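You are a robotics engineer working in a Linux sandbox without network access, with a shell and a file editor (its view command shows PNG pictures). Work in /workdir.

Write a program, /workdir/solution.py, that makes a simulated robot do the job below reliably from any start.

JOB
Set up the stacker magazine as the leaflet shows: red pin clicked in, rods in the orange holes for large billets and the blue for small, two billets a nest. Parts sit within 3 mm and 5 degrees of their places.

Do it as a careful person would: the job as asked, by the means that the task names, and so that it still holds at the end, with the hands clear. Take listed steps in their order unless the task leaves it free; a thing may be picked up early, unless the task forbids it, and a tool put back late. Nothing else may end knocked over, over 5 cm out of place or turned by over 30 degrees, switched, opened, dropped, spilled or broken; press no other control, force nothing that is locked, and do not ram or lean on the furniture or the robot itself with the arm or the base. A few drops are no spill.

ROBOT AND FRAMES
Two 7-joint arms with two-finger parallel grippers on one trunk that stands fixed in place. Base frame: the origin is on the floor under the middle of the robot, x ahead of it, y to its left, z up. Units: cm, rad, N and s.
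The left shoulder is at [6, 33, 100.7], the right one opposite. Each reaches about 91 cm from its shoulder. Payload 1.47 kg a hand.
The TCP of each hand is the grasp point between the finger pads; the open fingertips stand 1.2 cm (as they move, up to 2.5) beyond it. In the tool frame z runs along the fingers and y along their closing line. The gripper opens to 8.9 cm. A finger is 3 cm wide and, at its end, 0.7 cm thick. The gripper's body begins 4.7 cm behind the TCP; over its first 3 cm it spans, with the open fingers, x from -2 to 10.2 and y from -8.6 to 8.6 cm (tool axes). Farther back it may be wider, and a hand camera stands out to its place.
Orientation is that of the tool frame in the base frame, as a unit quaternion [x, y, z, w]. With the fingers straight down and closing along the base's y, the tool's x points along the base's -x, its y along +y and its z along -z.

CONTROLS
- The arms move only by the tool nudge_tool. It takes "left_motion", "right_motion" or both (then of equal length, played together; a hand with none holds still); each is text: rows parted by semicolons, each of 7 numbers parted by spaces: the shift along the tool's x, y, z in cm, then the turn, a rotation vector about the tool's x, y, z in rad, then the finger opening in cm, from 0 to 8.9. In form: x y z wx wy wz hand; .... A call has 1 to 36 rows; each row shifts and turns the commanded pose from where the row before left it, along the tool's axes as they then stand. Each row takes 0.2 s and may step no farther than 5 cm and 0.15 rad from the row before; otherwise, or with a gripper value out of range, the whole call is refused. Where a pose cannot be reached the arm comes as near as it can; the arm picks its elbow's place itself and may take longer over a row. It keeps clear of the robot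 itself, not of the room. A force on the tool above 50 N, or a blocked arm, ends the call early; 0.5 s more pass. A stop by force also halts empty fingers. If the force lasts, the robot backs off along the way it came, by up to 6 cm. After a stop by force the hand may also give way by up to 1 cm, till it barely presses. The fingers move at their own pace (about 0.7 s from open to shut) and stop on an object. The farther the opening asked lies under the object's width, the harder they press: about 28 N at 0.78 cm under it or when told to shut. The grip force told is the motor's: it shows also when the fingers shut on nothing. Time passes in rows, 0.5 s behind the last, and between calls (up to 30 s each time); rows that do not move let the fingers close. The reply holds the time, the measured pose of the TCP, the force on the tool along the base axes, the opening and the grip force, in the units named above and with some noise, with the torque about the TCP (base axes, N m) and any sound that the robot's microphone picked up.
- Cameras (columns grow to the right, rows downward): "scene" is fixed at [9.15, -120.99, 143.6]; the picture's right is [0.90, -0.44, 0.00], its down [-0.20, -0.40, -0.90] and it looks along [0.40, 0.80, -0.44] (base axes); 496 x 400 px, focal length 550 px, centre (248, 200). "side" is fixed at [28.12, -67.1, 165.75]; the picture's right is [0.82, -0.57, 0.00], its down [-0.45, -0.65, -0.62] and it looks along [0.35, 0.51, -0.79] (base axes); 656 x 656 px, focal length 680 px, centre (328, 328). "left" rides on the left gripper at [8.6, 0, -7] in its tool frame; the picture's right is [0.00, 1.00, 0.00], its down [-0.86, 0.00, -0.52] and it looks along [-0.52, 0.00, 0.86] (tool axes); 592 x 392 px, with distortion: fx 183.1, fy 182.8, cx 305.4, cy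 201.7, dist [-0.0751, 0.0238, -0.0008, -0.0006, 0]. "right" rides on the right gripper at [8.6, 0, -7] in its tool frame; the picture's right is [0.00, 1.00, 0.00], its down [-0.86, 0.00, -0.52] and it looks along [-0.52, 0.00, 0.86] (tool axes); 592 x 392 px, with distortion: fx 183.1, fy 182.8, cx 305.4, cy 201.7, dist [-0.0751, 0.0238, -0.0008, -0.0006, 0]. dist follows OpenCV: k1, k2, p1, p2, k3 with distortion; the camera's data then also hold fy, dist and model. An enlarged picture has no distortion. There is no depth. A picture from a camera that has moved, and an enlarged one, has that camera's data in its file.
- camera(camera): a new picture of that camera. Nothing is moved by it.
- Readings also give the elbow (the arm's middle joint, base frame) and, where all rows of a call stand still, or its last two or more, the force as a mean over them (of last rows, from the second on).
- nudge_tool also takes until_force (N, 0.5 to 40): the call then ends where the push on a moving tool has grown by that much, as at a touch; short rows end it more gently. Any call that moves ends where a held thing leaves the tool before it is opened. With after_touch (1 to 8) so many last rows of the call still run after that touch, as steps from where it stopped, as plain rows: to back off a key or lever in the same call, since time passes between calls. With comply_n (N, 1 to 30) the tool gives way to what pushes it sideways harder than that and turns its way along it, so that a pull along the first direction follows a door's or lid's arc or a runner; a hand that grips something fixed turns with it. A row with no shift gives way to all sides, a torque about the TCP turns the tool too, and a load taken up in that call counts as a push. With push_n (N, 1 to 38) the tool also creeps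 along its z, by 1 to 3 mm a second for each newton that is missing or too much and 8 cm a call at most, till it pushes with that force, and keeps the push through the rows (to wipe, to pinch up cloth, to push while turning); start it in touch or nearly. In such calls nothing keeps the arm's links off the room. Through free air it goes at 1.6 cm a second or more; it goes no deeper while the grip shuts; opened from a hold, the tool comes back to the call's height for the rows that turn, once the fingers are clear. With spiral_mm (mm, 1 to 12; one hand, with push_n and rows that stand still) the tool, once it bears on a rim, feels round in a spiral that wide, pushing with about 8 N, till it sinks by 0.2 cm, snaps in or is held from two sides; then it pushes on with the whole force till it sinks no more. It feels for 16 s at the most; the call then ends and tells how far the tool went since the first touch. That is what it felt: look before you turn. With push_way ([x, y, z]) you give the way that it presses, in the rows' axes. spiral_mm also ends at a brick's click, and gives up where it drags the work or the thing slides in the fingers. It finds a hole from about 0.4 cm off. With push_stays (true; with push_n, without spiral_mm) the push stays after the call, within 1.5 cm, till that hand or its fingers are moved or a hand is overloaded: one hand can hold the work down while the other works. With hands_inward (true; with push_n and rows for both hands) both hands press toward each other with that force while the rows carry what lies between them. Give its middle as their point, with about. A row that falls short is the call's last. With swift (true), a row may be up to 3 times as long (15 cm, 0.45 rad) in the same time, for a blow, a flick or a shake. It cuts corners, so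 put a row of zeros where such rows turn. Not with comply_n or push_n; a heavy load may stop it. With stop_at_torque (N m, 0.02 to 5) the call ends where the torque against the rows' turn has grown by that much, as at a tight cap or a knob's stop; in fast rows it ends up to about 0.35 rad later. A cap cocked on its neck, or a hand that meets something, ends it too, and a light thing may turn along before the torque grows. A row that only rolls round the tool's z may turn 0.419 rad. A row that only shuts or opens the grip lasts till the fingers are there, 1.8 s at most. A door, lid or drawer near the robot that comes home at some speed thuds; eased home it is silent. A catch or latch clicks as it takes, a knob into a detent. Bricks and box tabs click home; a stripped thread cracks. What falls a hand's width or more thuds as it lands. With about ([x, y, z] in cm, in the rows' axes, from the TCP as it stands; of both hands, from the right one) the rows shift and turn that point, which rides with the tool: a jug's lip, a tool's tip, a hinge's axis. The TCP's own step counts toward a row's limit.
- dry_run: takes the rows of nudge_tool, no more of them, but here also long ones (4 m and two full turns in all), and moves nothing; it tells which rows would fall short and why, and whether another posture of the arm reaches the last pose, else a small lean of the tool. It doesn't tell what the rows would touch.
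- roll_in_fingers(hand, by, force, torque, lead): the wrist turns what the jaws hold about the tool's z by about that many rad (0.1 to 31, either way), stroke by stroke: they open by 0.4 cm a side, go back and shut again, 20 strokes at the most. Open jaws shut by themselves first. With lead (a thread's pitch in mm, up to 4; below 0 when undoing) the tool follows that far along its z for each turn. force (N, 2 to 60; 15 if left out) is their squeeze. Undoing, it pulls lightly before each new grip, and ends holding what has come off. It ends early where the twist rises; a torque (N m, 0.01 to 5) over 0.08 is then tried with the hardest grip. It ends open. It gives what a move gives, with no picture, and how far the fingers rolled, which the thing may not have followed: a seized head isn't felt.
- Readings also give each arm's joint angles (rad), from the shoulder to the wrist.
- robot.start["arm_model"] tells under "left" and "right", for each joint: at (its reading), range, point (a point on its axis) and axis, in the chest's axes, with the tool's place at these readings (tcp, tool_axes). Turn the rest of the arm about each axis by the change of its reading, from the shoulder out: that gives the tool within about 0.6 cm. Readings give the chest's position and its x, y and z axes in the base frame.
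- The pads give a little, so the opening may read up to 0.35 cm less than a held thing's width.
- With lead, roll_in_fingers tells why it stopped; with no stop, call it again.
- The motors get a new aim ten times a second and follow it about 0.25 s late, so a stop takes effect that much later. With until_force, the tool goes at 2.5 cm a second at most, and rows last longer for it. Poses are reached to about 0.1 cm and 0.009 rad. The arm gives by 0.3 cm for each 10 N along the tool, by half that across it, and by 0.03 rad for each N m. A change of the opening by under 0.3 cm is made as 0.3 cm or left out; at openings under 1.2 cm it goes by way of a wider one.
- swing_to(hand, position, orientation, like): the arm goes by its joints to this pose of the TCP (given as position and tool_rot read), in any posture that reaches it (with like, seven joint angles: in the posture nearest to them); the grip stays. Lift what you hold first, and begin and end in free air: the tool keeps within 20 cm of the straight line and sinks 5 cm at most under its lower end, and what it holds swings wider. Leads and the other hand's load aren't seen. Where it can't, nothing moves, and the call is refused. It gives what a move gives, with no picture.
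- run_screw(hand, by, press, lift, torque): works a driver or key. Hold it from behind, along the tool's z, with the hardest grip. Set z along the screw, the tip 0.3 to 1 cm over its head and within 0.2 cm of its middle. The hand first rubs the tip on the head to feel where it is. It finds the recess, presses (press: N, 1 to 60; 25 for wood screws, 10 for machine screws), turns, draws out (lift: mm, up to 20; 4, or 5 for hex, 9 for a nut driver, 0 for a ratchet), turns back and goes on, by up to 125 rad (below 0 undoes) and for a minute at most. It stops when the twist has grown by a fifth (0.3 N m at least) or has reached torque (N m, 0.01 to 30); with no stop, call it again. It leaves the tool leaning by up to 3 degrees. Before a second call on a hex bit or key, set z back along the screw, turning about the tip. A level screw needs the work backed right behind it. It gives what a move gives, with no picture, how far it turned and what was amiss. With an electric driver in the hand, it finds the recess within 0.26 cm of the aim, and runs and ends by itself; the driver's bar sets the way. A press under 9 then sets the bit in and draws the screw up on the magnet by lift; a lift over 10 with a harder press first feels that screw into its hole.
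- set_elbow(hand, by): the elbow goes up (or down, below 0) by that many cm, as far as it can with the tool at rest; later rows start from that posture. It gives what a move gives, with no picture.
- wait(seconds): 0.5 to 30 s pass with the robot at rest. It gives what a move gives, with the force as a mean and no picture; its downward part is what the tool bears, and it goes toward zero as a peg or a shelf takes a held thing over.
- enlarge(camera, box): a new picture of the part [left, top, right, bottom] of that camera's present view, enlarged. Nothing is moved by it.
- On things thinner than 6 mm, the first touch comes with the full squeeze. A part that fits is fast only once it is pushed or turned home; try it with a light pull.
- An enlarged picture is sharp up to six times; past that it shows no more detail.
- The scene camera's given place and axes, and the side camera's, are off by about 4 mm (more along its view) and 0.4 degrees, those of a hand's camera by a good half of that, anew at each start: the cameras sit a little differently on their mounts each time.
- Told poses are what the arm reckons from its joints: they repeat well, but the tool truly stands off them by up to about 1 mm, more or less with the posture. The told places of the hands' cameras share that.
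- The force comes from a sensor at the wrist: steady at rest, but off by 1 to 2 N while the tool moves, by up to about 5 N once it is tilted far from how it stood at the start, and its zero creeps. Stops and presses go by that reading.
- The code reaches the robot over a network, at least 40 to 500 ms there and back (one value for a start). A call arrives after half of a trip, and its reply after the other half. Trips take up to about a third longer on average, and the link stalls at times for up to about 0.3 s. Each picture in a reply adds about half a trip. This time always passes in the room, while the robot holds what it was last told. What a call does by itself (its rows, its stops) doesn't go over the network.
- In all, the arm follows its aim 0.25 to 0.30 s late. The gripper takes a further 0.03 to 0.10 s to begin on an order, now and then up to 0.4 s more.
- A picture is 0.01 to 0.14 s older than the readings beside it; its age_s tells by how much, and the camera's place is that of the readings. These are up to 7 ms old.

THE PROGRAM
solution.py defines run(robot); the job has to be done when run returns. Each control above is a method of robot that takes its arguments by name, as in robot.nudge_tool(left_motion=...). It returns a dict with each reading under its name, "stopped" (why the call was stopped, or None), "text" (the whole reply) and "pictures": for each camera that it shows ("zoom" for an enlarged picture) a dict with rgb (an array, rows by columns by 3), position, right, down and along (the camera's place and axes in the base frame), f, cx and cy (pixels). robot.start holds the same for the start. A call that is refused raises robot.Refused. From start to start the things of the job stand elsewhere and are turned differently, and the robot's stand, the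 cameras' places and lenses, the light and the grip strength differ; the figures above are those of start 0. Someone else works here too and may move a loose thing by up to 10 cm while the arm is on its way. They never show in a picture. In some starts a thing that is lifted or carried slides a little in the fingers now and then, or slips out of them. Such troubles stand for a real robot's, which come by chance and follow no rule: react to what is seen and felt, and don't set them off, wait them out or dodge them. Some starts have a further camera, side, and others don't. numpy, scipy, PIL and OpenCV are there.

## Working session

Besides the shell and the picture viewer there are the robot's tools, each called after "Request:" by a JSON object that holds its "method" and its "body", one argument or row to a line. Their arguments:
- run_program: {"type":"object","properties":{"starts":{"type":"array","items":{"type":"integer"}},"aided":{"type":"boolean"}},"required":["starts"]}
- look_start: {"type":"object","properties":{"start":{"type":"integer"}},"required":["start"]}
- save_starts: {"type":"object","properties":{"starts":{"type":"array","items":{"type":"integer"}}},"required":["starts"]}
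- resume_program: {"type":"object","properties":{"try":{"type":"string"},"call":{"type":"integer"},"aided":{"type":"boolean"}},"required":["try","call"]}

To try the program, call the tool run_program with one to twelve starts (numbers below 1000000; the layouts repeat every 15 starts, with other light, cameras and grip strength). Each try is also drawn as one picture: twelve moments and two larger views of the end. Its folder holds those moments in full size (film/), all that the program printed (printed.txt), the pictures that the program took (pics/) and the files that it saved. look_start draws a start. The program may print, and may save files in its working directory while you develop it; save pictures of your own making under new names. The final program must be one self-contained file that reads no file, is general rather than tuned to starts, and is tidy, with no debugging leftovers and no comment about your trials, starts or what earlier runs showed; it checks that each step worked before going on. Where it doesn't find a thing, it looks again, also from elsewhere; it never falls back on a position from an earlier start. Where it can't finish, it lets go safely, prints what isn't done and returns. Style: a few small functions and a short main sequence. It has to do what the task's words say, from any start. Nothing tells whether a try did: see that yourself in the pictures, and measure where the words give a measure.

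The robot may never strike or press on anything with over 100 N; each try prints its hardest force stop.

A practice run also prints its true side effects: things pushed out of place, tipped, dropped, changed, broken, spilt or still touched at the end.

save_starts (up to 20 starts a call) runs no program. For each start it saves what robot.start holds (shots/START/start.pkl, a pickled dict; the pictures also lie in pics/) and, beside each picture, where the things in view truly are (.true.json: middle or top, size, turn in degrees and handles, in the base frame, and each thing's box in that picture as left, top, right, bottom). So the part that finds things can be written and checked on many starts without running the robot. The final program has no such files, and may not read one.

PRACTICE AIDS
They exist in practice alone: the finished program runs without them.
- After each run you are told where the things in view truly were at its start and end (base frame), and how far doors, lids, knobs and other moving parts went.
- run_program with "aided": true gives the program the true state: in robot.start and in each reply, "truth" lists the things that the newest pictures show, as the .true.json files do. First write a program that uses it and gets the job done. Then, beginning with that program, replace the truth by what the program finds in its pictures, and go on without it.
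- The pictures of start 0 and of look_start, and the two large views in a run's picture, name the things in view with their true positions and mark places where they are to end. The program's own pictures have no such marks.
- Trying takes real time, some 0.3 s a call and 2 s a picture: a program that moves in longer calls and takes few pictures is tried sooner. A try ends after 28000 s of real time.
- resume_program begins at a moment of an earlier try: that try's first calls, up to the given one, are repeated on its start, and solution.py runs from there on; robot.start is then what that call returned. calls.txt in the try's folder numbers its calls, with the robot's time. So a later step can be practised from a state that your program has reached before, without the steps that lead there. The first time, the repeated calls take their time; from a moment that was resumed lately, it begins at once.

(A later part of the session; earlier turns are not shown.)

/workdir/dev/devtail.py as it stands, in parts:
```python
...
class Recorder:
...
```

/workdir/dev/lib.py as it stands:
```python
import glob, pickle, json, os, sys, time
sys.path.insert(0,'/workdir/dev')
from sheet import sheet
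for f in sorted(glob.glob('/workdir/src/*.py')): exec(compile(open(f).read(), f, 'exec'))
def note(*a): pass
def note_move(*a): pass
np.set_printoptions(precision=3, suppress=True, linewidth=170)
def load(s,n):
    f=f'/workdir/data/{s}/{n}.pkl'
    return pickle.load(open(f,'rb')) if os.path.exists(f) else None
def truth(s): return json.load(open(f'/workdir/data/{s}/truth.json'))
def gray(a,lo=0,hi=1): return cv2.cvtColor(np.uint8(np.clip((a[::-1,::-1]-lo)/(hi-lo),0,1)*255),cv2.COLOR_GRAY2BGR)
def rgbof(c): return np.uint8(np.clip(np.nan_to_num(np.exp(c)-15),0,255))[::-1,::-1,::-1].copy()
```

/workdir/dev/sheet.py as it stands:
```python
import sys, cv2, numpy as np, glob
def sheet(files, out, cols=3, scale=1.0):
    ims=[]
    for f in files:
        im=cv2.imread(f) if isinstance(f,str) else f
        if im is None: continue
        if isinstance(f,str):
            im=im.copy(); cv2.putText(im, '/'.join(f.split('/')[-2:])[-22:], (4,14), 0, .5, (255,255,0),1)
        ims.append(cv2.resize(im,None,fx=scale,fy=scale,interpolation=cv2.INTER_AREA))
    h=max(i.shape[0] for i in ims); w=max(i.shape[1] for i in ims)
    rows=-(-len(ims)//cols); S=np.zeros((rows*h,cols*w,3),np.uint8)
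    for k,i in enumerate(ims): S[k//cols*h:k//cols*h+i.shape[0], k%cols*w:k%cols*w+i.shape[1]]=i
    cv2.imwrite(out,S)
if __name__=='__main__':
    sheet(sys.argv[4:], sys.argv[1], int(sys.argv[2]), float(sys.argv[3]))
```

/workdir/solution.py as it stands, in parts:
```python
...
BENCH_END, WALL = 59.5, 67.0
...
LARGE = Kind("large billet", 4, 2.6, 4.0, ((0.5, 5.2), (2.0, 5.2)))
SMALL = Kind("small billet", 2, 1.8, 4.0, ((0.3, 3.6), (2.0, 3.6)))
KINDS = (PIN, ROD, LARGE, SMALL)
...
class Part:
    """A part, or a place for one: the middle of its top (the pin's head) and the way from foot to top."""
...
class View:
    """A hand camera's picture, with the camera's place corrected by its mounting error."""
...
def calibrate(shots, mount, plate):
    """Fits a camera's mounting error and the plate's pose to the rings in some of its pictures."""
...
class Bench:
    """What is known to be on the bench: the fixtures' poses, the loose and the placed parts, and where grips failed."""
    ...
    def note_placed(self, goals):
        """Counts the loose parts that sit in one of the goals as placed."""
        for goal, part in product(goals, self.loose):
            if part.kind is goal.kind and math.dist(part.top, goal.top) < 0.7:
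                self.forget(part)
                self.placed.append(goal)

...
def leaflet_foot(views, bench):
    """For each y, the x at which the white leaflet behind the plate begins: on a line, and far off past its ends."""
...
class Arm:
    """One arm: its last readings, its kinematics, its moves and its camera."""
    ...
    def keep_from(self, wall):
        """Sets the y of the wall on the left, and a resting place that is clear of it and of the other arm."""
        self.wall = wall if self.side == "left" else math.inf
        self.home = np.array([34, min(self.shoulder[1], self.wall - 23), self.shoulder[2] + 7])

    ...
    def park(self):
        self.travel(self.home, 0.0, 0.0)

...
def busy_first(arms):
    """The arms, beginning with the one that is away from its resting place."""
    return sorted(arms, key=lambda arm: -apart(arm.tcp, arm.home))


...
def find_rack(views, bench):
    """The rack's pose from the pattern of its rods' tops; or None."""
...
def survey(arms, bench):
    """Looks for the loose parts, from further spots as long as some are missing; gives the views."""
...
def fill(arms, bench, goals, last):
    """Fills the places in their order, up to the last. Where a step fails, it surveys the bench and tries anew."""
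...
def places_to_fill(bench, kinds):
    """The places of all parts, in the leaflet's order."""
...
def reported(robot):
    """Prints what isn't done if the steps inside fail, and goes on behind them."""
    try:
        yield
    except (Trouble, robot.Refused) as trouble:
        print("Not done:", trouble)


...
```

View /workdir/runs/039_start412/film.png

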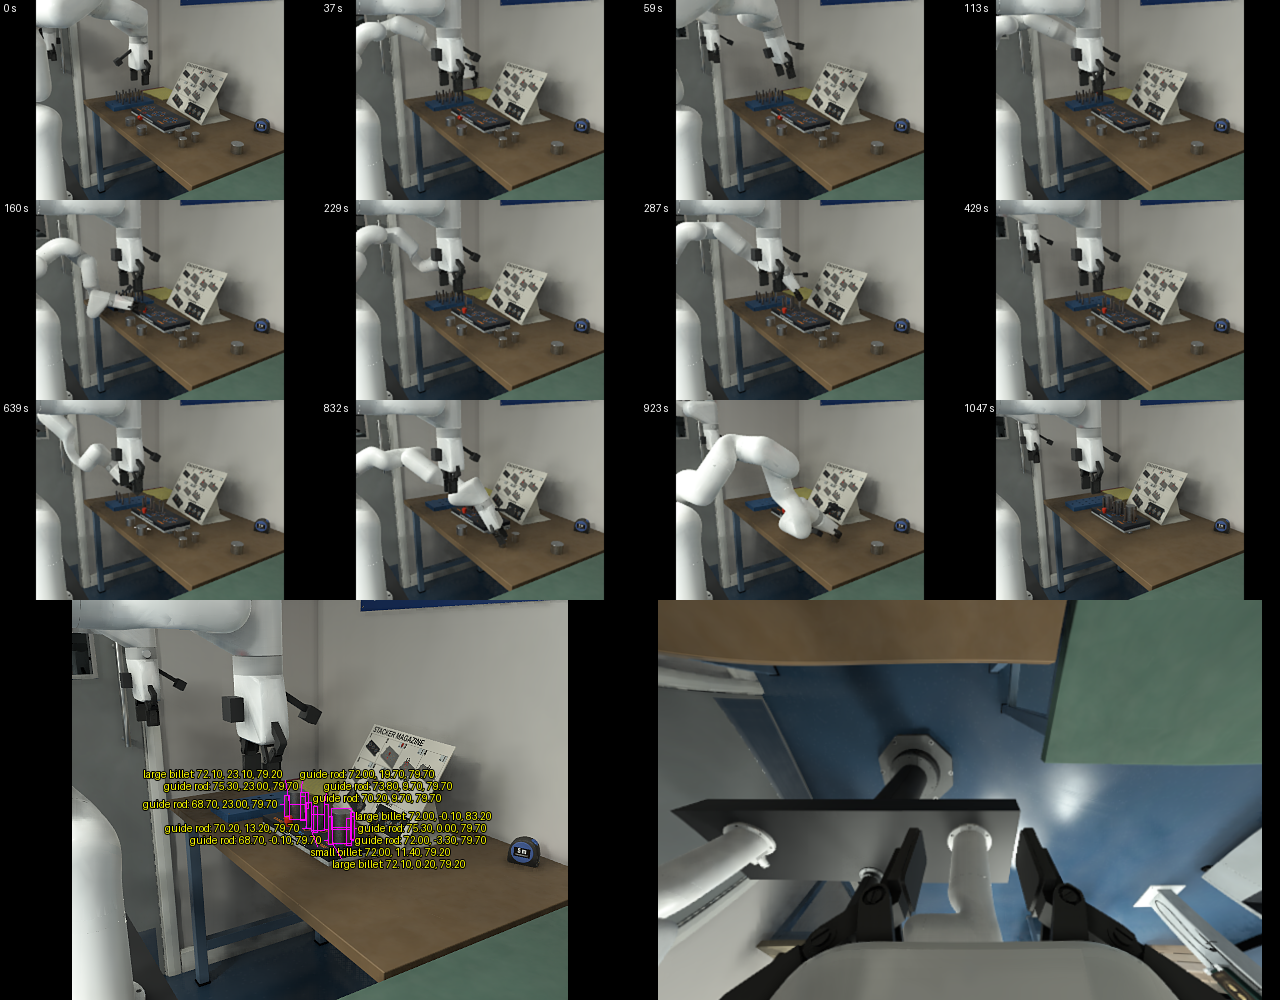

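View /workdir/tmp/s412.png

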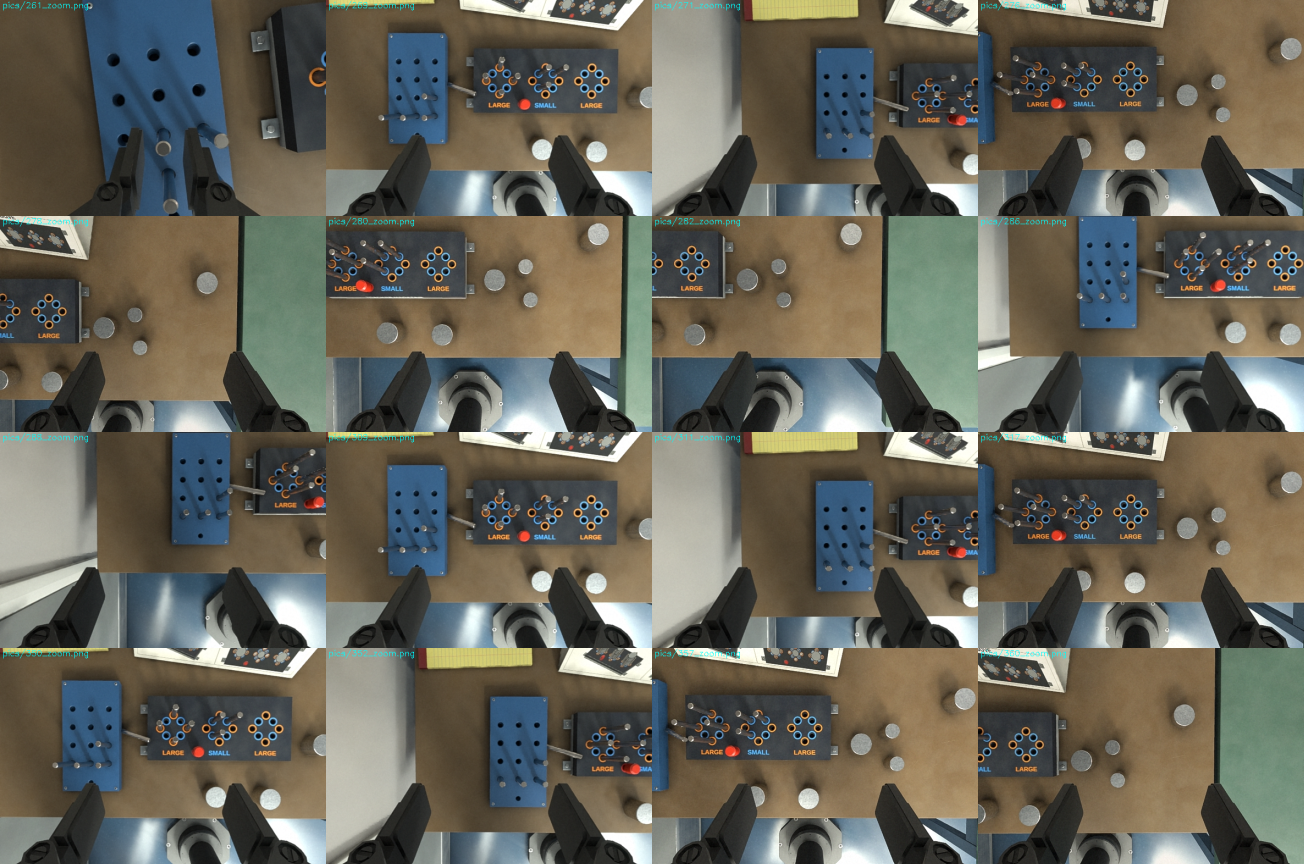

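```bash
cd /workdir && cat dev/mk411.py; cat dev/build.py; cat dev/t63.py; cat src/e_plan.py
```

```text
import pickle,subprocess,sys,numpy as np
d=pickle.load(open('tmp/w411.pkl','rb'))
subprocess.run([sys.executable,'dev/build.py'])
def plain(x):
    if isinstance(x,np.ndarray): return x.tolist()
    if isinstance(x,dict): return {k:plain(v) for k,v in x.items()}
    if isinstance(x,(list,tuple)): return [plain(v) for v in x]
    return x
open('solution.py','a').write('''
_R = %r
def run(robot):
    robot = Recorder(robot); arms = [Arm(robot, "left"), Arm(robot, "right")]; K = {k.name: k for k in KINDS}
    bench = Bench(np.array(_R['plate'])); bench.rack, bench.leaflet = np.array(_R['rack']), tuple(map(np.array, _R['leaflet']))
    bench.loose = [Part(K[k], np.array(t), np.array(a)) for k, t, a in _R['placed'] + _R['loose']]
    for a in arms: a.mount = np.array(_R['mounts'][a.side]); a.keep_from(bench.plate[1] + WALL); a.opening = a.width
    goals = list(places_to_fill(bench, [LARGE, SMALL, LARGE])); bench.note_placed(goals)
    with reported(robot): fill(arms, bench, goals, goals[-1])
    for a in busy_first(arms): a.park()
''' % plain(d))
import glob, sys
src=''.join(open(f).read() for f in sorted(glob.glob('/workdir/src/*.py')))
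if 'final' in sys.argv: src=''.join(l for l in src.splitlines(True) if not l.rstrip().endswith('#DEV'))
else: src+=open('/workdir/dev/devtail.py').read()
for a in sys.argv[1:]:
    if a.startswith('mode_'): src+=open(f'/workdir/dev/{a}.py').read()
compile(src,'solution.py','exec'); open('/workdir/solution.py','w').write(src); print(len(src.splitlines()),'lines')
from lib import *
from PIL import Image
run='runs/035_start411/pics/'
def shot(n):
    j=json.load(open(run+'%03d_zoom.json'%n)); d={k:np.array(v) if isinstance(v,list) else v for k,v in j.items()}
    d['rgb']=np.array(Image.open(run+'%03d_zoom.png'%n).convert('RGB')); return d
if __name__=='__main__':
    print({k:v for k,v in shot(5).items() if k!='rgb'})
    plate=np.array([72,-3.5,77.2,0]); M={}
    for side,ns in (('right',(10,14,18,22)),('left',(5,28,32,36))):
        own=[shot(n) for n in ns]; M[side],p=calibrate(own,*calibrate(own,np.zeros(6),plate)); print(side,M[side],p)
    b=Bench(np.array([71.98,-3.53,77.2,0]))
    v0=[View(shot(n),M[s]) for n,s in ((40,'left'),(42,'left'),(47,'right'),(50,'right'))]
    b.leaflet=leaflet_foot(v0,b); b.rack=find_rack(v0,b)
    goals=list(places_to_fill(b,[LARGE,SMALL,LARGE])); b.placed=goals[:17]
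    views=[View(shot(n),M['right' if shot(n)['position'][1]<0 else 'left']) for n in (521,523,527,530,532,534,537,539,541,543,547,549)]
    take_stock(views,b,True)
    for p in b.loose: print(p.kind.name,p.middle,p.axis,p.bearing/DEG)
    ys,xs=b.leaflet; print([(y,round(x,1)) for y,x in zip(ys,xs) if -27<y<-19])
    pickle.dump(dict(plate=b.plate,rack=b.rack,leaflet=b.leaflet,loose=[(p.kind.name,p.top,p.axis) for p in b.loose],placed=[(p.kind.name,p.top,p.axis) for p in b.placed],mounts=M),open('tmp/w411.pkl','wb'))
    ims=[]
    for v in (views[0],views[1],views[8],views[9]):
        c=np.array([86,-24,75.8]); ims.append(rgbof(v.colours(grid(c,8,0.04))))
    cv2.imwrite('tmp/o.png',np.hstack(ims))

# ---------------------------------------------------------------- choosing how to take and put a part

STANDING_TILTS, LYING_TILTS = (20, 25, 30, 40, 50), (-25, -15, 5, 20, 30, 45, 55)  # of the hand, in degrees


@dataclass(eq=False)
class Hold:
    """How a part sits in the hand: the point on its axis that lies depth below its top, and that axis (tool frame)."""
    point: np.ndarray
    axis: np.ndarray
    depth: float
    width: float
    opening: float
    yaw: float
    tilt: float
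    cost: float
    exact: bool

    @property
    def top(self):
        return self.point + self.depth * self.axis

    @property
    def loose(self):
        return self.width + 0.9


@dataclass
class Pose:
    """The hand's yaw and tilt at a part, and how far the hand is above where the hold would have it."""
    cost: float
    yaw: float = 0.0
    tilt: float = 0.0
    rise: float = 0.0

    @property
    def axes(self):
        return frame(self.yaw, self.tilt)

    def tcp(self, hold, part):
        return part.top - hold.depth * part.axis - self.axes @ hold.point + self.rise * UP


@dataclass
class Move:
    """One part's way: the arm and hold that take it, and the place that it is put in."""
    cost: float
    arm: Arm
    hold: Hold
    part: Part
    taking: Pose
    place: Part = None
    putting: Pose = None

    @property
    def grip_tcp(self):
        return self.taking.tcp(self.hold, self.part)


def carry_height(bench, kind=None):
    """The height of the TCP at which a hand, and what it holds, passes over everything."""
    return bench.height + 17 + (3.8 if kind is ROD else 0)


def hold_of(part, yaw, tilt, depth, width, cost, offset=0.0):
    """The hold with the pads' middle at a depth below the part's top, or as near to that as the floor allows."""
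    axes, point = frame(yaw, tilt), part.top - depth * part.axis
    tcp = point + offset - 1.1 * axes[:, 2]
    fingers = hand_points(width)[0] @ axes.T
    if part.lying:
        under = unit(part.axis[2] * part.axis - UP)
        tcp -= under * max(0, np.max((tcp + fingers - point) @ under) - part.kind.radius - 0.3)
    tcp[2] += max(0, part.middle[2] - part.half_height + 0.25 - tcp[2] - fingers[:, 2].min())
    axis, opening = axes.T @ part.axis, min(1.5 * width + 0.9, width + 2.2)
    skew = math.asin(abs(axis[1])) if abs(axis[1]) < 0.83 else None
    if skew is not None:
        # The closing pads turn a part that lies askew between them straight.
        axis, opening = unit(axis * (1, 0, 1)), max(opening, width / math.cos(skew) + 0.8 + 3 * math.tan(skew))
    return Hold(axes.T @ (point - tcp), axis, depth, width, opening, yaw, tilt, cost, part.true and (skew or 0) < 0.5)


def holds(bench, part):
    """The ways to hold a part: across it, or end to end if it lies and is short."""
    kind = part.kind
    if not part.lying:
        tilts = STANDING_TILTS if part.axis[2] > 0 else (65,)
        return [hold_of(part, 0, tilt * DEG, *kind.grips[0], 0) for tilt in tilts]
    skews = (0, -12, 12, -24, 24, -38, 38, -52, 52)[:9 if kind is ROD else 3]
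    found = []
    for (rank, (depth, width)), turn, skew, tilt in product(enumerate(kind.grips), (0, 180), skews, LYING_TILTS):
        if abs(skew) < 30 or depth > 2:
            # The very tip of a part easily escapes under slanted fingertips.
            cost = 0.4 * rank + 0.1 * abs(skew) + 0.6 * max(abs(tilt) - 20, 0) * (depth > kind.length)
            found.append(hold_of(part, part.bearing + (turn + skew) * DEG, tilt * DEG, depth, width, cost))
    if kind is ROD:
        found += [replace(hold, opening=hold.width + 0.8, cost=hold.cost + 2) for hold in found
                  if abs(math.sin(hold.yaw - part.bearing)) < 0.01]
    for yaw in np.append(part.bearing + np.array([90, -90]) * DEG, bench.plate[3] + np.arange(4) * 90 * DEG):
        skew = abs(heading(yaw) @ part.axis)
        if skew < 0.5 and kind.length < 6 and part.true:
            for tilt, shift in product((0, 15, 20), np.arange(-1.2, 1.3, 0.2)):
                hold = hold_of(part, yaw, tilt * DEG, kind.length / 2, round(kind.length + 0.5 * skew, 1),
                               3 + 2 * skew + 10 * abs(shift), shift * heading(yaw))
                foot = hold.top - kind.length * hold.axis
                if abs(foot[0]) < 1.8 and foot[2] < fingertip(hold.width):
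                    found.append(hold)
    if kind in (LARGE, SMALL):
        found += [hold_of(part, part.bearing + turn * DEG, tilt * DEG, kind.length / 2, kind.length, 8, lift * UP)
                  for turn, tilt, lift in product((90, -90), (0, 15, 30), np.multiply((0.5, 0.8, 0.95), kind.radius))]
    return found


def orientations(bench, hold, place):
    """The yaws and tilts at which a part in that hold stands or lies as it should."""
    pitch = math.atan2(hold.axis[0], -hold.axis[2])
    for tilt in {round(wrapped(tilt), 5) for tilt in (hold.tilt, *(pitch + np.arange(4) * 90 * DEG))}:
        axis = frame(0.0, tilt) @ hold.axis
        if -31 * DEG < tilt < 81 * DEG and abs(axis[2] - place.axis[2]) < (0.1 if place.lying else 1e-6):
            if abs(hold.axis[1]) < 0.5 or abs(tilt - hold.tilt) < 1e-3:
                yaws = ([place.bearing - math.atan2(axis[1], axis[0])] if place.lying
                        else bench.plate[3] + np.arange(48) * 7.5 * DEG)
                yield from ((yaw, tilt) for yaw in yaws)


def best_pose(arm, bench, hold, part, choices, opening, slack=0.0):
    """Of some yaws and tilts, the hand's best pose for having a part at its place, or up to slack above it."""
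    azimuth, poses = arm.azimuth(part.top), []
    for yaw, tilt in choices:
        pose = Pose(0, yaw, tilt)
        turn, axes, tcp = wrapped(yaw - azimuth), pose.axes, pose.tcp(hold, part)
        above = at_height(tcp, carry_height(bench, part.kind))
        spare = min(arm.spare_reach(tcp, axes), arm.spare_reach(above, axes) + 0.5)
        if spare > 1 and abs(turn) < (0.9 if tilt > LEVEL else 2.8):
            poses.append(Pose(0.4 * turn ** 2 + 1.5 * abs(tilt - USUAL) + 3 / min(spare, 6), azimuth + turn, tilt))
    if not poses:
        return Pose(math.inf)
    blocks = [block for block in bench.blocks() if apart(block, part.top) < 32 + block[5]]
    fingers, body = hand_points(opening)
    points = np.concatenate([fingers, hand_points(hold.width)[0], body])
    margin = np.where(np.arange(len(points)) < 2 * len(fingers), 0, 0.4)
    best = Pose(math.inf)
    for rise in np.arange(0, slack + 0.1, 0.25)[::-1]:
        for pose in sorted(poses, key=lambda pose: pose.cost):
            if pose.cost + 3 * rise + 1 / 1.2 >= best.cost:
                break
            hand = pose.tcp(hold, part) + rise * UP + points @ pose.axes.T
            room = min(np.min(bench.clearance(hand, blocks) - margin) + bench.leeway, 1.2)
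            cost = pose.cost + 3 * rise + 1 / max(room, 0.01)
            if room <= 0.1 or np.min(hand[:, 2] - margin) < bench.height + 0.15:
                poses.remove(pose)
            elif cost < best.cost:
                best = Pose(cost, pose.yaw, pose.tilt, rise)
    return best


def takings(arms, bench, parts):
    """All ways to take one of the parts. Ways that have failed cost more; a hand leaves to the other its near rods."""
    parts = parts + [part.flipped() for part in parts if part.lying and part.kind is not PIN]
    for part in parts:
        for arm, hold in product(arms, holds(bench, part)):
            choices = [(hold.yaw, hold.tilt)] if part.lying else orientations(bench, hold, part)
            pose = best_pose(arm, bench.without(part), hold, part, choices, hold.opening)
            if pose.cost < math.inf:
                move = Move(pose.cost + hold.cost, arm, hold, part, pose)
                move.cost += 4 * bench.failures(move.grip_tcp, 0.5)
                move.cost -= 0.1 * apart(part.top, arm.shoulder * (1, -1, 1)) * (part.kind is ROD and not part.lying)
                yield move


def slack_at(bench, place):
    """How far above its place a part may be let go: a billet as soon as the rods guide it."""
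    if place.kind in (LARGE, SMALL) and bench.on_plate(place):
        return bench.plate[2] - HOLE_DEPTH + ROD.length - 1.2 - (place.top[2] - place.kind.length)
    return 0.75 if place.lying else 0.0


def best_move(bench, moves, place):
    """The best of some ways to take a part, completed by a way to put it in that place; or None."""
    best, known = None, {}
    for move in sorted(moves, key=lambda move: move.cost):
        hold = move.hold
        if best and move.cost + 1.3 > best.cost:
            break
        if hold.exact or bench.floor(place.middle) == bench.height:
            key = (move.arm, hold.tilt, hold.depth, *hold.point.round(2), *hold.axis.round(2))
            if key not in known:
                known[key] = best_pose(move.arm, bench.without(move.part), hold, place,
                                       orientations(bench, hold, place), hold.loose, slack_at(bench, place))
            if move.cost + known[key].cost < (best.cost if best else math.inf):
                best = replace(move, cost=move.cost + known[key].cost, place=place, putting=known[key])
    return best


def resting_places(bench, kind):
    """Free places where a part can be put down to be taken anew: standing first, and far from the bench's edge."""
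    spots = [on(bench.plate, (-14.5, y), -PLATE_SIZE[2]) for y in sorted(range(-24, 25, 4), key=abs)]
    standing = [on(bench.rack, hole, -RACK_DEPTH) for hole in RACK_HOLES] if kind is ROD else spots
    if kind is PIN:
        standing, spots = [], [on(bench.plate, (-3.5, -5.75))] + spots
    places = [Part(kind, foot + kind.length * UP, UP) for foot in standing]
    places += [Part(kind, spot + kind.radius * UP + axis * kind.length / 2, axis)
               for spot in spots for axis in heading(np.radians([0, 45, -45, 90, -90, 135, -135]))]
    for place in places:
        spine = place.top - np.outer(np.linspace(0, 1, 5) * kind.length, place.axis)
        blocks = [block for block in bench.blocks() if block[2] > bench.floor(place.middle)]
        if bench.clearance(spine - place.lying * kind.radius * UP, blocks).min() > kind.radius + 1.5:
            yield place


def detour(arms, bench, moves, goal, stages=2):
    """The best of some ways to take a part, on to a resting place from which the goal can be reached; or None."""
    found = []
    for place in resting_places(bench, goal.kind) if moves and stages else ():
        first = (stages > 1 or not place.lying) and best_move(bench, moves, place)
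        onward = first and plan(arms, bench.without(first.part), [place], goal, (stages - 1) * place.lying)
        if onward:
            found.append((first.cost + onward.cost + 4 * (bench.floor(place.middle) == bench.height), first))
        if len(found) == 4:
            break
    return min(found, key=lambda item: item[0], default=(0, None))[1]


def plan(arms, bench, parts, goal, stages=2):
    """The best move of one of the parts, to the goal or else towards it; or None."""
    moves = list(takings(arms, bench, parts))
    return best_move(bench, moves, goal) or detour(arms, bench, moves, goal, stages)


def rolling(arms, bench, billet):
    """The best way to lap the shut fingers over a lying billet, to roll it in line with the plate; or None."""
    kind, others, moves = billet.kind, bench.without(billet), []
    for turn, lap in product((90, -90), (3.5, 2.5, 1.5, 0.8)):
        end = billet.middle - lap * heading(billet.bearing + turn * DEG)
        inwards = abs(end[0] - bench.plate[0]) < abs(billet.middle[0] - bench.plate[0])
        if inwards and others.clearance(end, others.blocks()) > kind.radius - 1:
            for arm, skew, tilt, shift in product(arms, (0, -15, 15, -30, 30), (45 * DEG, 55 * DEG), (0, -1.2, 1.2)):
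                yaw, point = billet.bearing + (turn + skew) * DEG, (-1.5 - kind.radius, 0, fingertip(0) - lap)
                hold = Hold(np.array(point), billet.axis @ frame(yaw, tilt), kind.length / 2 + shift, 0, 0, yaw, tilt,
                            0.05 * abs(skew) + abs(shift) - 3 * lap, False)
                pose = best_pose(arm, others, hold, billet, [(yaw, tilt)], 0.0)
                moves.append(Move(pose.cost + hold.cost, arm, hold, billet, pose))
    return min((move for move in moves if move.cost < math.inf), key=lambda move: move.cost, default=None)


def rods_in_the_way(arms, bench, part, goal):
    """The fewest placed rods that have to go for a fallen part to be taken out from among them."""
    rods = [rod for rod in bench.placed if rod.kind is ROD]
    bare = bench.without(*rods)

    def met(move):
        hand = np.concatenate([*hand_points(move.hold.opening), hand_points(move.hold.width)[0]])
        return [rod for rod in rods if distance_to(rod.block, move.grip_tcp + hand @ move.taking.axes.T).min() < 0.55]

    moves = [replace(move, cost=move.cost + 5 * len(met(move))) for move in takings(arms, bare, [part])]
    move = detour(arms, bare, moves, goal)
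    return met(move) if move else []
```

```bash
cd /workdir && cat src/f_find.py
```

```text
# ---------------------------------------------------------------- looking over the bench

# Where the left hand looks down from, round by round, as (x, y from the bench's middle); the right hand mirrors it.
LOOKOUTS = [[(62, 14), (66, 40)], [(54, 24), (54, 42)], [(69, 20), (70, 34)]]


def overview(arms, middle, spots):
    """Wide pictures of both hands from above some spots, as (arm, picture)."""
    shots = []
    for arm in busy_first(arms):
        make_way(arms, arm)
        for x, y in spots:
            arm.travel(np.array([x, middle + y * arm.sign, arm.home[2] - 1]), 0.0, USUAL)
            arm.spread()
            shots.append((arm, arm.shot(WIDE)))
    return shots


def find_plate(views):
    """The plate's pose, roughly, from the pattern of its rings; or None."""
    found = []
    for depth in np.arange(34, 50, 1.3):
        places = grid(np.array([70, 0, views[0].origin[2] - depth]), (22, 45), 0.25)
        rings = np.array([ring_map(view, places, 0.25) for view in views])
        maps = {1: rings.max(0), -1: -rings.min(0)}
        found.append(best_pose_of([(point, maps[warmth]) for point, warmth in RINGS], places, 0.25))
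    score, plate = max(found, key=lambda item: item[0])
    note('plate', score, plate)  #DEV
    return plate if score > 0.5 else None


def find_rack(views, bench):
    """The rack's pose from the pattern of its rods' tops; or None."""
    height = RACK_SIZE[2] - RACK_DEPTH + ROD.length
    places = grid(on(bench.plate, (0, 0), height - PLATE_SIZE[2]), (20, 55), 0.1)
    tops = np.max([circle_map(view, places, 0.1, ROD.radius) for view in views], 0)
    tops *= np.linalg.norm(places - bench.plate[:3], axis=-1) > 24
    score, rack = best_pose_of([(hole, tops) for hole in RACK_HOLES], places, 0.1)
    note('rack', score, rack)  #DEV
    return rack - (0, 0, height - RACK_SIZE[2], 0) if score > 0.55 else None


def study_plate(arms, plate, shots):
    """Each hand views the plate from three sides, which tells how its camera sits; gives the plate's pose."""
    poses = []
    for arm in busy_first(arms):
        make_way(arms, arm)
        target = on(plate, (0, 6 * arm.sign))
        azimuth, own = arm.azimuth(target), [shot for owner, shot in shots if owner is arm]
        spot = arm.shoulder + min(apart(target, arm.shoulder) - 3, 69) * heading(azimuth)
        spot[2] = plate[2] + 15
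        for turn, tilt in ((-75, 25), (0, 45), (75, 25)):
            arm.travel(spot, azimuth + turn * DEG, tilt * DEG)
            own.append(arm.shot())
        arm.mount, pose = calibrate(own, *calibrate(own, arm.mount, plate))
        poses.append(pose)
    return np.mean(poses, 0)


def standing_in(views, bench, kind, floor, rise=0.0):
    """Parts that stand on a floor, or so far above it, as (score, part). Holes look like rods' tops but are black."""
    step = 0.1 if kind is ROD else 0.15
    places = grid(at_height(bench.plate, floor + rise + kind.length), (30, 75), step)
    maps = [circle_map(view, places, step, kind.radius - 0.03) *
            (view.colours(places)[..., 0] > np.median(view.image[..., 0]) - 0.6) for view in views]
    score = np.sort([widened(each, 2) for each in maps], 0)[-2:].mean(0) if kind is ROD else np.max(maps, 0)
    score *= (bench.floor(places) == floor) & (bench.clearance(places, []) > 0)
    for value, cell in peaks(score, places, 0.6, 1 + kind.radius):
        side = 0 if kind is ROD else best_ends(views, kind, places[cell] - [np.outer((kind.length, 0), UP)])[0]
        yield value + side / 4, Part(kind, places[cell], UP)


def resting_part(views, bench, kind, ends):
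    """The cylinder near two ends, lying level if that fits as well as any slope; (score, part)."""
    score, ends = fit_ends(views, kind, ends, (1, 1, 1))
    level = ends * (1, 1, 0) + (bench.floor(ends.mean(0)) + kind.radius) * UP
    level_score, level = fit_ends(views, kind, level, (1, 1, 0))
    is_level = level_score > score - 0.05 or np.abs(ends - level)[:, 2].max() < 0.5
    score, ends = (level_score, level) if is_level else (score - 0.05, ends)
    axis = unit(ends[1] - ends[0])
    spine = ends.mean(0) + np.outer(np.linspace(-0.5, 0.5, 9), kind.length * axis)
    gap = np.min(spine[:, 2] - bench.floor(spine)) - kind.radius * math.hypot(*axis[:2])
    on_bench = bench.clearance(spine[4], []) > 0.3 and abs(spine[4, 1] - bench.plate[1]) < BENCH_END - 1.5
    return score * (on_bench and -1 < gap < (1.5 if kind is ROD else 8)), Part(kind, spine[-1], axis)


def fallen_in(views, bench, kind):
    """Rods or billets that lie or lean anywhere, as (score, part): each bar of one view is sought in depth."""
    heights, found = bench.height + kind.radius + np.arange(0, 11, 0.45), []
    for view in views:
        for ends in bars_in(view, kind, heights[4]):
            near = [other for other in views if not np.isnan(other.colours(ends[None])).any()]
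            if len(near) > 1 and bench.clearance(ends.mean(0), []) > 0:
                pairs = np.array([view.towards(ends, np.c_[pair,]) for pair in product(heights, heights)
                                  if abs(pair[0] - pair[1]) < 0.9 * kind.length])
                slides = np.multiply.outer(np.arange(-1, 1.1, 0.25), unit(np.diff(pairs, axis=1)))
                score, ends = best_ends(near, kind, (pairs + slides).reshape(-1, 2, 3))
                if score > 0.5:
                    found.append(resting_part(near, bench, kind, ends))
    return found


def cocked_in(views, bench):
    """Rods that are wedged askew in the mouth of a hole, as (score, part)."""
    tops = [-ROD.length * frame(yaw * DEG, tilt * DEG)[:, 2] for yaw, tilt in product(range(0, 360, 10), (16, 24, 31))]
    holes = [(bench.plate, hole) for hole, _ in RINGS] + [(bench.rack, hole) for hole in RACK_HOLES]
    for mouth in (on(fixture, hole, -0.4) for fixture, hole in holes):
        score, ends = best_ends(views, ROD, np.array([(mouth, mouth + top) for top in tops]))
        if score > 0.55:
            yield resting_part(views, bench, ROD, ends)


def parts_in(views, bench, kind, anywhere):
    """Parts of a kind where they are kept, or else anywhere that they may have fallen, as (score, part)."""
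    if kind is PIN:
        return [pin for view in views for pin in pins_in(view, bench)]
    plate, rack = bench.plate[2], bench.rack[2]
    levels = ([(rack, -RACK_DEPTH), (bench.height, 0), (rack, 0), (plate, 0), (plate, -HOLE_DEPTH)] if kind is ROD else
              [(bench.height, 0), (rack, 0), (plate, 0), (plate, kind.length), (plate, ROD.length - HOLE_DEPTH)])
    found = [item for level in levels[:None if anywhere else 1] for item in standing_in(views, bench, kind, *level)]
    if anywhere:
        found += [*fallen_in(views, bench, kind), *(cocked_in(views, bench) if kind is ROD else ())]
    return found


def take_stock(views, bench, thorough):
    """Notes the loose parts that the views show; tells whether that is all of them."""
    bench.loose = []
    for anywhere, kind in product((False, True)[:1 + thorough], KINDS):
        found = parts_in(views, bench, kind, anywhere) if bench.missing(kind) else []
        for score, part in sorted(found, key=lambda item: 0.1 * bench.failures(item[1].middle, 4) - item[0]):
            if bench.missing(kind) and score > 0.68 and bench.has_room_for(part):
                bench.loose.append(part)
                if anywhere: note('FOUND', kind.name, score, part.middle, 'b%.0f e%.0f' % (part.bearing / DEG, math.asin(part.axis[2]) / DEG))  #DEV
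        if found: note('stock', kind.name, bench.missing(kind), *['%.2f' % s for s in sorted([s for s, p in found])[::-1][:14]])  #DEV
    return not any(map(bench.missing, KINDS))


def survey(arms, bench):
    """Looks for the loose parts, from further spots as long as some are missing; gives the views."""
    views = []
    for spots in LOOKOUTS:
        views += [View(shot, arm.mount) for arm, shot in overview(arms, bench.plate[1], spots)]
        if bench.rack is None:
            bench.leaflet, bench.rack = leaflet_foot(views, bench), find_rack(views, bench)
        if bench.rack is not None and take_stock(views, bench, spots is LOOKOUTS[-1]):
            break
    if bench.rack is None:
        raise Trouble("the rack of rods was not found")
    return views


def label_kind(views, bench, nest):
    """The billets that a nest is for: its label is orange for large and blue for small."""
    places = grid(on(bench.plate, nest + LABEL), (0.5, 2), 0.05)
    warmth = np.nansum([np.exp(view.colours(places)) @ (1, 0, -1) for view in views], 0)
    note('label', warmth.mean())  #DEV
    return LARGE if np.sum(warmth ** 3) > 0 else SMALL


def find_bench(arms):
    """Looks for the magazine's plate, to which all else is related, and measures its pose."""
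    shots = []
    for x in (62, 54, 69):
        shots += overview(arms, 0.0, [(x, 19)])
        plate = find_plate([View(shot, arm.mount) for arm, shot in shots])
        if plate is not None:
            for arm in arms:
                arm.keep_from(plate[1] + WALL)
            return Bench(study_plate(arms, plate, shots))
    raise Trouble("the magazine's plate was not found")
```

```bash
cd /workdir && cat > dev/t64.py <<'EOF'
# rebuild the world of a final run from its pictures: t64.py rundir plate_y nplaced
from lib import *
from PIL import Image
import glob,sys
run=sys.argv[1].rstrip('/')+'/pics/'
nums=[int(f[-12:-9]) for f in sorted(glob.glob(run+'*_zoom.png'))]
def shot(n):
    j=json.load(open(run+'%03d_zoom.json'%n)); d={k:np.array(v) if isinstance(v,list) else v for k,v in j.items()}
    d['rgb']=np.array(Image.open(run+'%03d_zoom.png'%n).convert('RGB')); return d
y=float(sys.argv[2]); plate=np.array([72,y,77.2,0]); M={}
for n in nums[:12]: print(n,shot(n)['position'].round(1),shot(n)['rgb'].shape)
first=[shot(n)['position'][1]>0 for n in nums[:2]]
sides=['left' if f else 'right' for f in first]
own={sides[0]:[nums[0]],sides[1]:[nums[1]]}
own[sides[1]]+=nums[2:5]; own[sides[0]]+=nums[5:8]; P=[]
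for side,ns in own.items():
    o=[shot(n) for n in ns]; M[side],p=calibrate(o,*calibrate(o,np.zeros(6),plate)); print(side,M[side],p); P.append(p)
b=Bench(np.mean(P,0))
side=lambda s:'right' if s['position'][1]<b.plate[1] else 'left'
v0=[View(s,M[side(s)]) for s in map(shot,nums[8:12])]
b.leaflet=leaflet_foot(v0,b); b.rack=find_rack(v0,b)
goals=list(places_to_fill(b,[LARGE,SMALL,LARGE])); b.placed=goals[:int(sys.argv[3])]
pickle.dump(dict(plate=b.plate,rack=b.rack,leaflet=b.leaflet,loose=[],placed=[(p.kind.name,p.top,p.axis) for p in b.placed],mounts=M),open('tmp/w.pkl','wb'))
print(b.plate,b.rack)
EOF
python dev/t64.py runs/039_start412 11.45 8
cat > dev/mkres.py <<'EOF'
import pickle,subprocess,sys,numpy as np
d=pickle.load(open('tmp/w.pkl','rb'))
subprocess.run([sys.executable,'dev/build.py'])
def plain(x):
    if isinstance(x,np.ndarray): return x.tolist()
    if isinstance(x,dict): return {k:plain(v) for k,v in x.items()}
    if isinstance(x,(list,tuple)): return [plain(v) for v in x]
    return x
open('solution.py','a').write('''
_R = %r
def run(robot):
    robot = Recorder(robot); arms = [Arm(robot, "left"), Arm(robot, "right")]; K = {k.name: k for k in KINDS}
    bench = Bench(np.array(_R['plate'])); bench.rack, bench.leaflet = np.array(_R['rack']), tuple(map(np.array, _R['leaflet']))
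    bench.loose = [Part(K[k], np.array(t), np.array(a)) for k, t, a in _R['placed'] + _R['loose']]
    for a in arms: a.mount = np.array(_R['mounts'][a.side]); a.keep_from(bench.plate[1] + WALL); a.opening = a.width
    goals = list(places_to_fill(bench, [LARGE, SMALL, LARGE])); bench.note_placed(goals)
    survey(arms, bench)
    with reported(robot): fill(arms, bench, goals, goals[%d])
    for a in busy_first(arms): a.park()
''' % (plain(d), int(sys.argv[1])))
EOF
python dev/mkres.py 8
```

```text
5 [ 65.9  19.  117.1] (393, 592, 3)
10 [ 65.9 -18.9 117.1] (393, 592, 3)
14 [ 69.   -1.6 101.6] (393, 592, 3)
18 [ 66.6   2.4 102.6] (393, 592, 3)
21 [ 64.4   6.4 101.6] (393, 592, 3)
28 [ 69.2  13.3 101.6] (393, 592, 3)
31 [ 70.1  17.9 102.6] (393, 592, 3)
35 [ 71.3  22.4 101.6] (393, 592, 3)
39 [ 65.9  25.4 117. ] (393, 592, 3)
41 [ 70.   51.2 117.1] (393, 592, 3)
48 [ 65.9  -2.5 117. ] (393, 592, 3)
50 [ 69.8 -28.6 117.1] (393, 592, 3)
left [-0.055  0.064 -0.127  0.     0.001 -0.002] [71.944 11.399 77.225 -0.   ]
right [-0.218  0.042 -0.074 -0.003  0.006 -0.001] [71.983 11.517 77.26   0.   ]
[71.963 11.458 77.242  0.   ] [69.963 43.858 76.542  0.   ]
1528 lines
```

Request:
{"method": "resume_program", "body": {
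  "try": "039_start412",
  "call": 232
}}

```text
start 412: the program ran to its end; ended at 504 s after 68 calls; force stops 0; side effects: none; picture: runs/040_start412/film.png
truly, at the start (base frame, cm): guide rod middle [63.1, 48.6, 78.9], turned -90.0 degrees; guide rod middle [63.1, 44.0, 78.9], turned -90.0 degrees; guide rod middle [63.1, 39.4, 78.9], turned -90.0 degrees; guide rod middle [67.7, 48.6, 78.9], turned -90.0 degrees; guide rod middle [67.7, 44.0, 78.9], turned -90.0 degrees; guide rod middle [67.7, 39.4, 78.9], turned -90.0 degrees; guide rod middle [72.3, 48.6, 78.9], turned -90.0 degrees; guide rod middle [72.3, 44.0, 78.9], turned -90.0 degrees; guide rod middle [72.3, 39.4, 78.9], turned -90.0 degrees; guide rod middle [76.9, 48.6, 78.9], turned -90.0 degrees; guide rod middle [76.9, 44.0, 78.9], turned -90.0 degrees; guide rod middle [76.9, 39.4, 78.9], turned -90.0 degrees; large billet middle [79.2, -39.2, 76.0], turned 87.0 degrees; small billet middle [63.2, -22.8, 76.0], turned 29.0 degrees; large billet middle [68.0, -14.0, 76.0], turned -47.0 degrees; large billet middle [54.9, 12.4, 76.0], turned -15.0 degrees
truly, at the end (base frame, cm): guide rod middle [63.1, 48.6, 78.9], turned -90.0 degrees; guide rod middle [63.1, 44.0, 78.9], turned -90.0 degrees; guide rod middle [63.1, 39.4, 78.9], turned -90.0 degrees; guide rod middle [68.7, 23.0, 79.7], turned -89.0 degrees; guide rod middle [70.2, 9.7, 79.7], turned 41.0 degrees; guide rod middle [67.7, 39.4, 78.9], turned -90.0 degrees; guide rod middle [72.0, 26.3, 79.7], turned -88.0 degrees; guide rod middle [73.8, 9.7, 79.7], turned -83.0 degrees; guide rod middle [70.2, 13.2, 79.7], turned -98.0 degrees; guide rod middle [75.3, 22.9, 79.7], turned -88.0 degrees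; guide rod middle [72.0, 19.6, 79.7], turned -96.0 degrees; guide rod middle [73.8, 13.2, 79.7], turned -113.0 degrees; large billet middle [79.2, -39.2, 76.0], turned 87.0 degrees; small billet middle [63.2, -22.8, 76.0], turned 29.0 degrees; large billet middle [68.0, -14.0, 76.0], turned -47.0 degrees; large billet middle [54.9, 12.4, 76.0], turned -15.0 degrees
```

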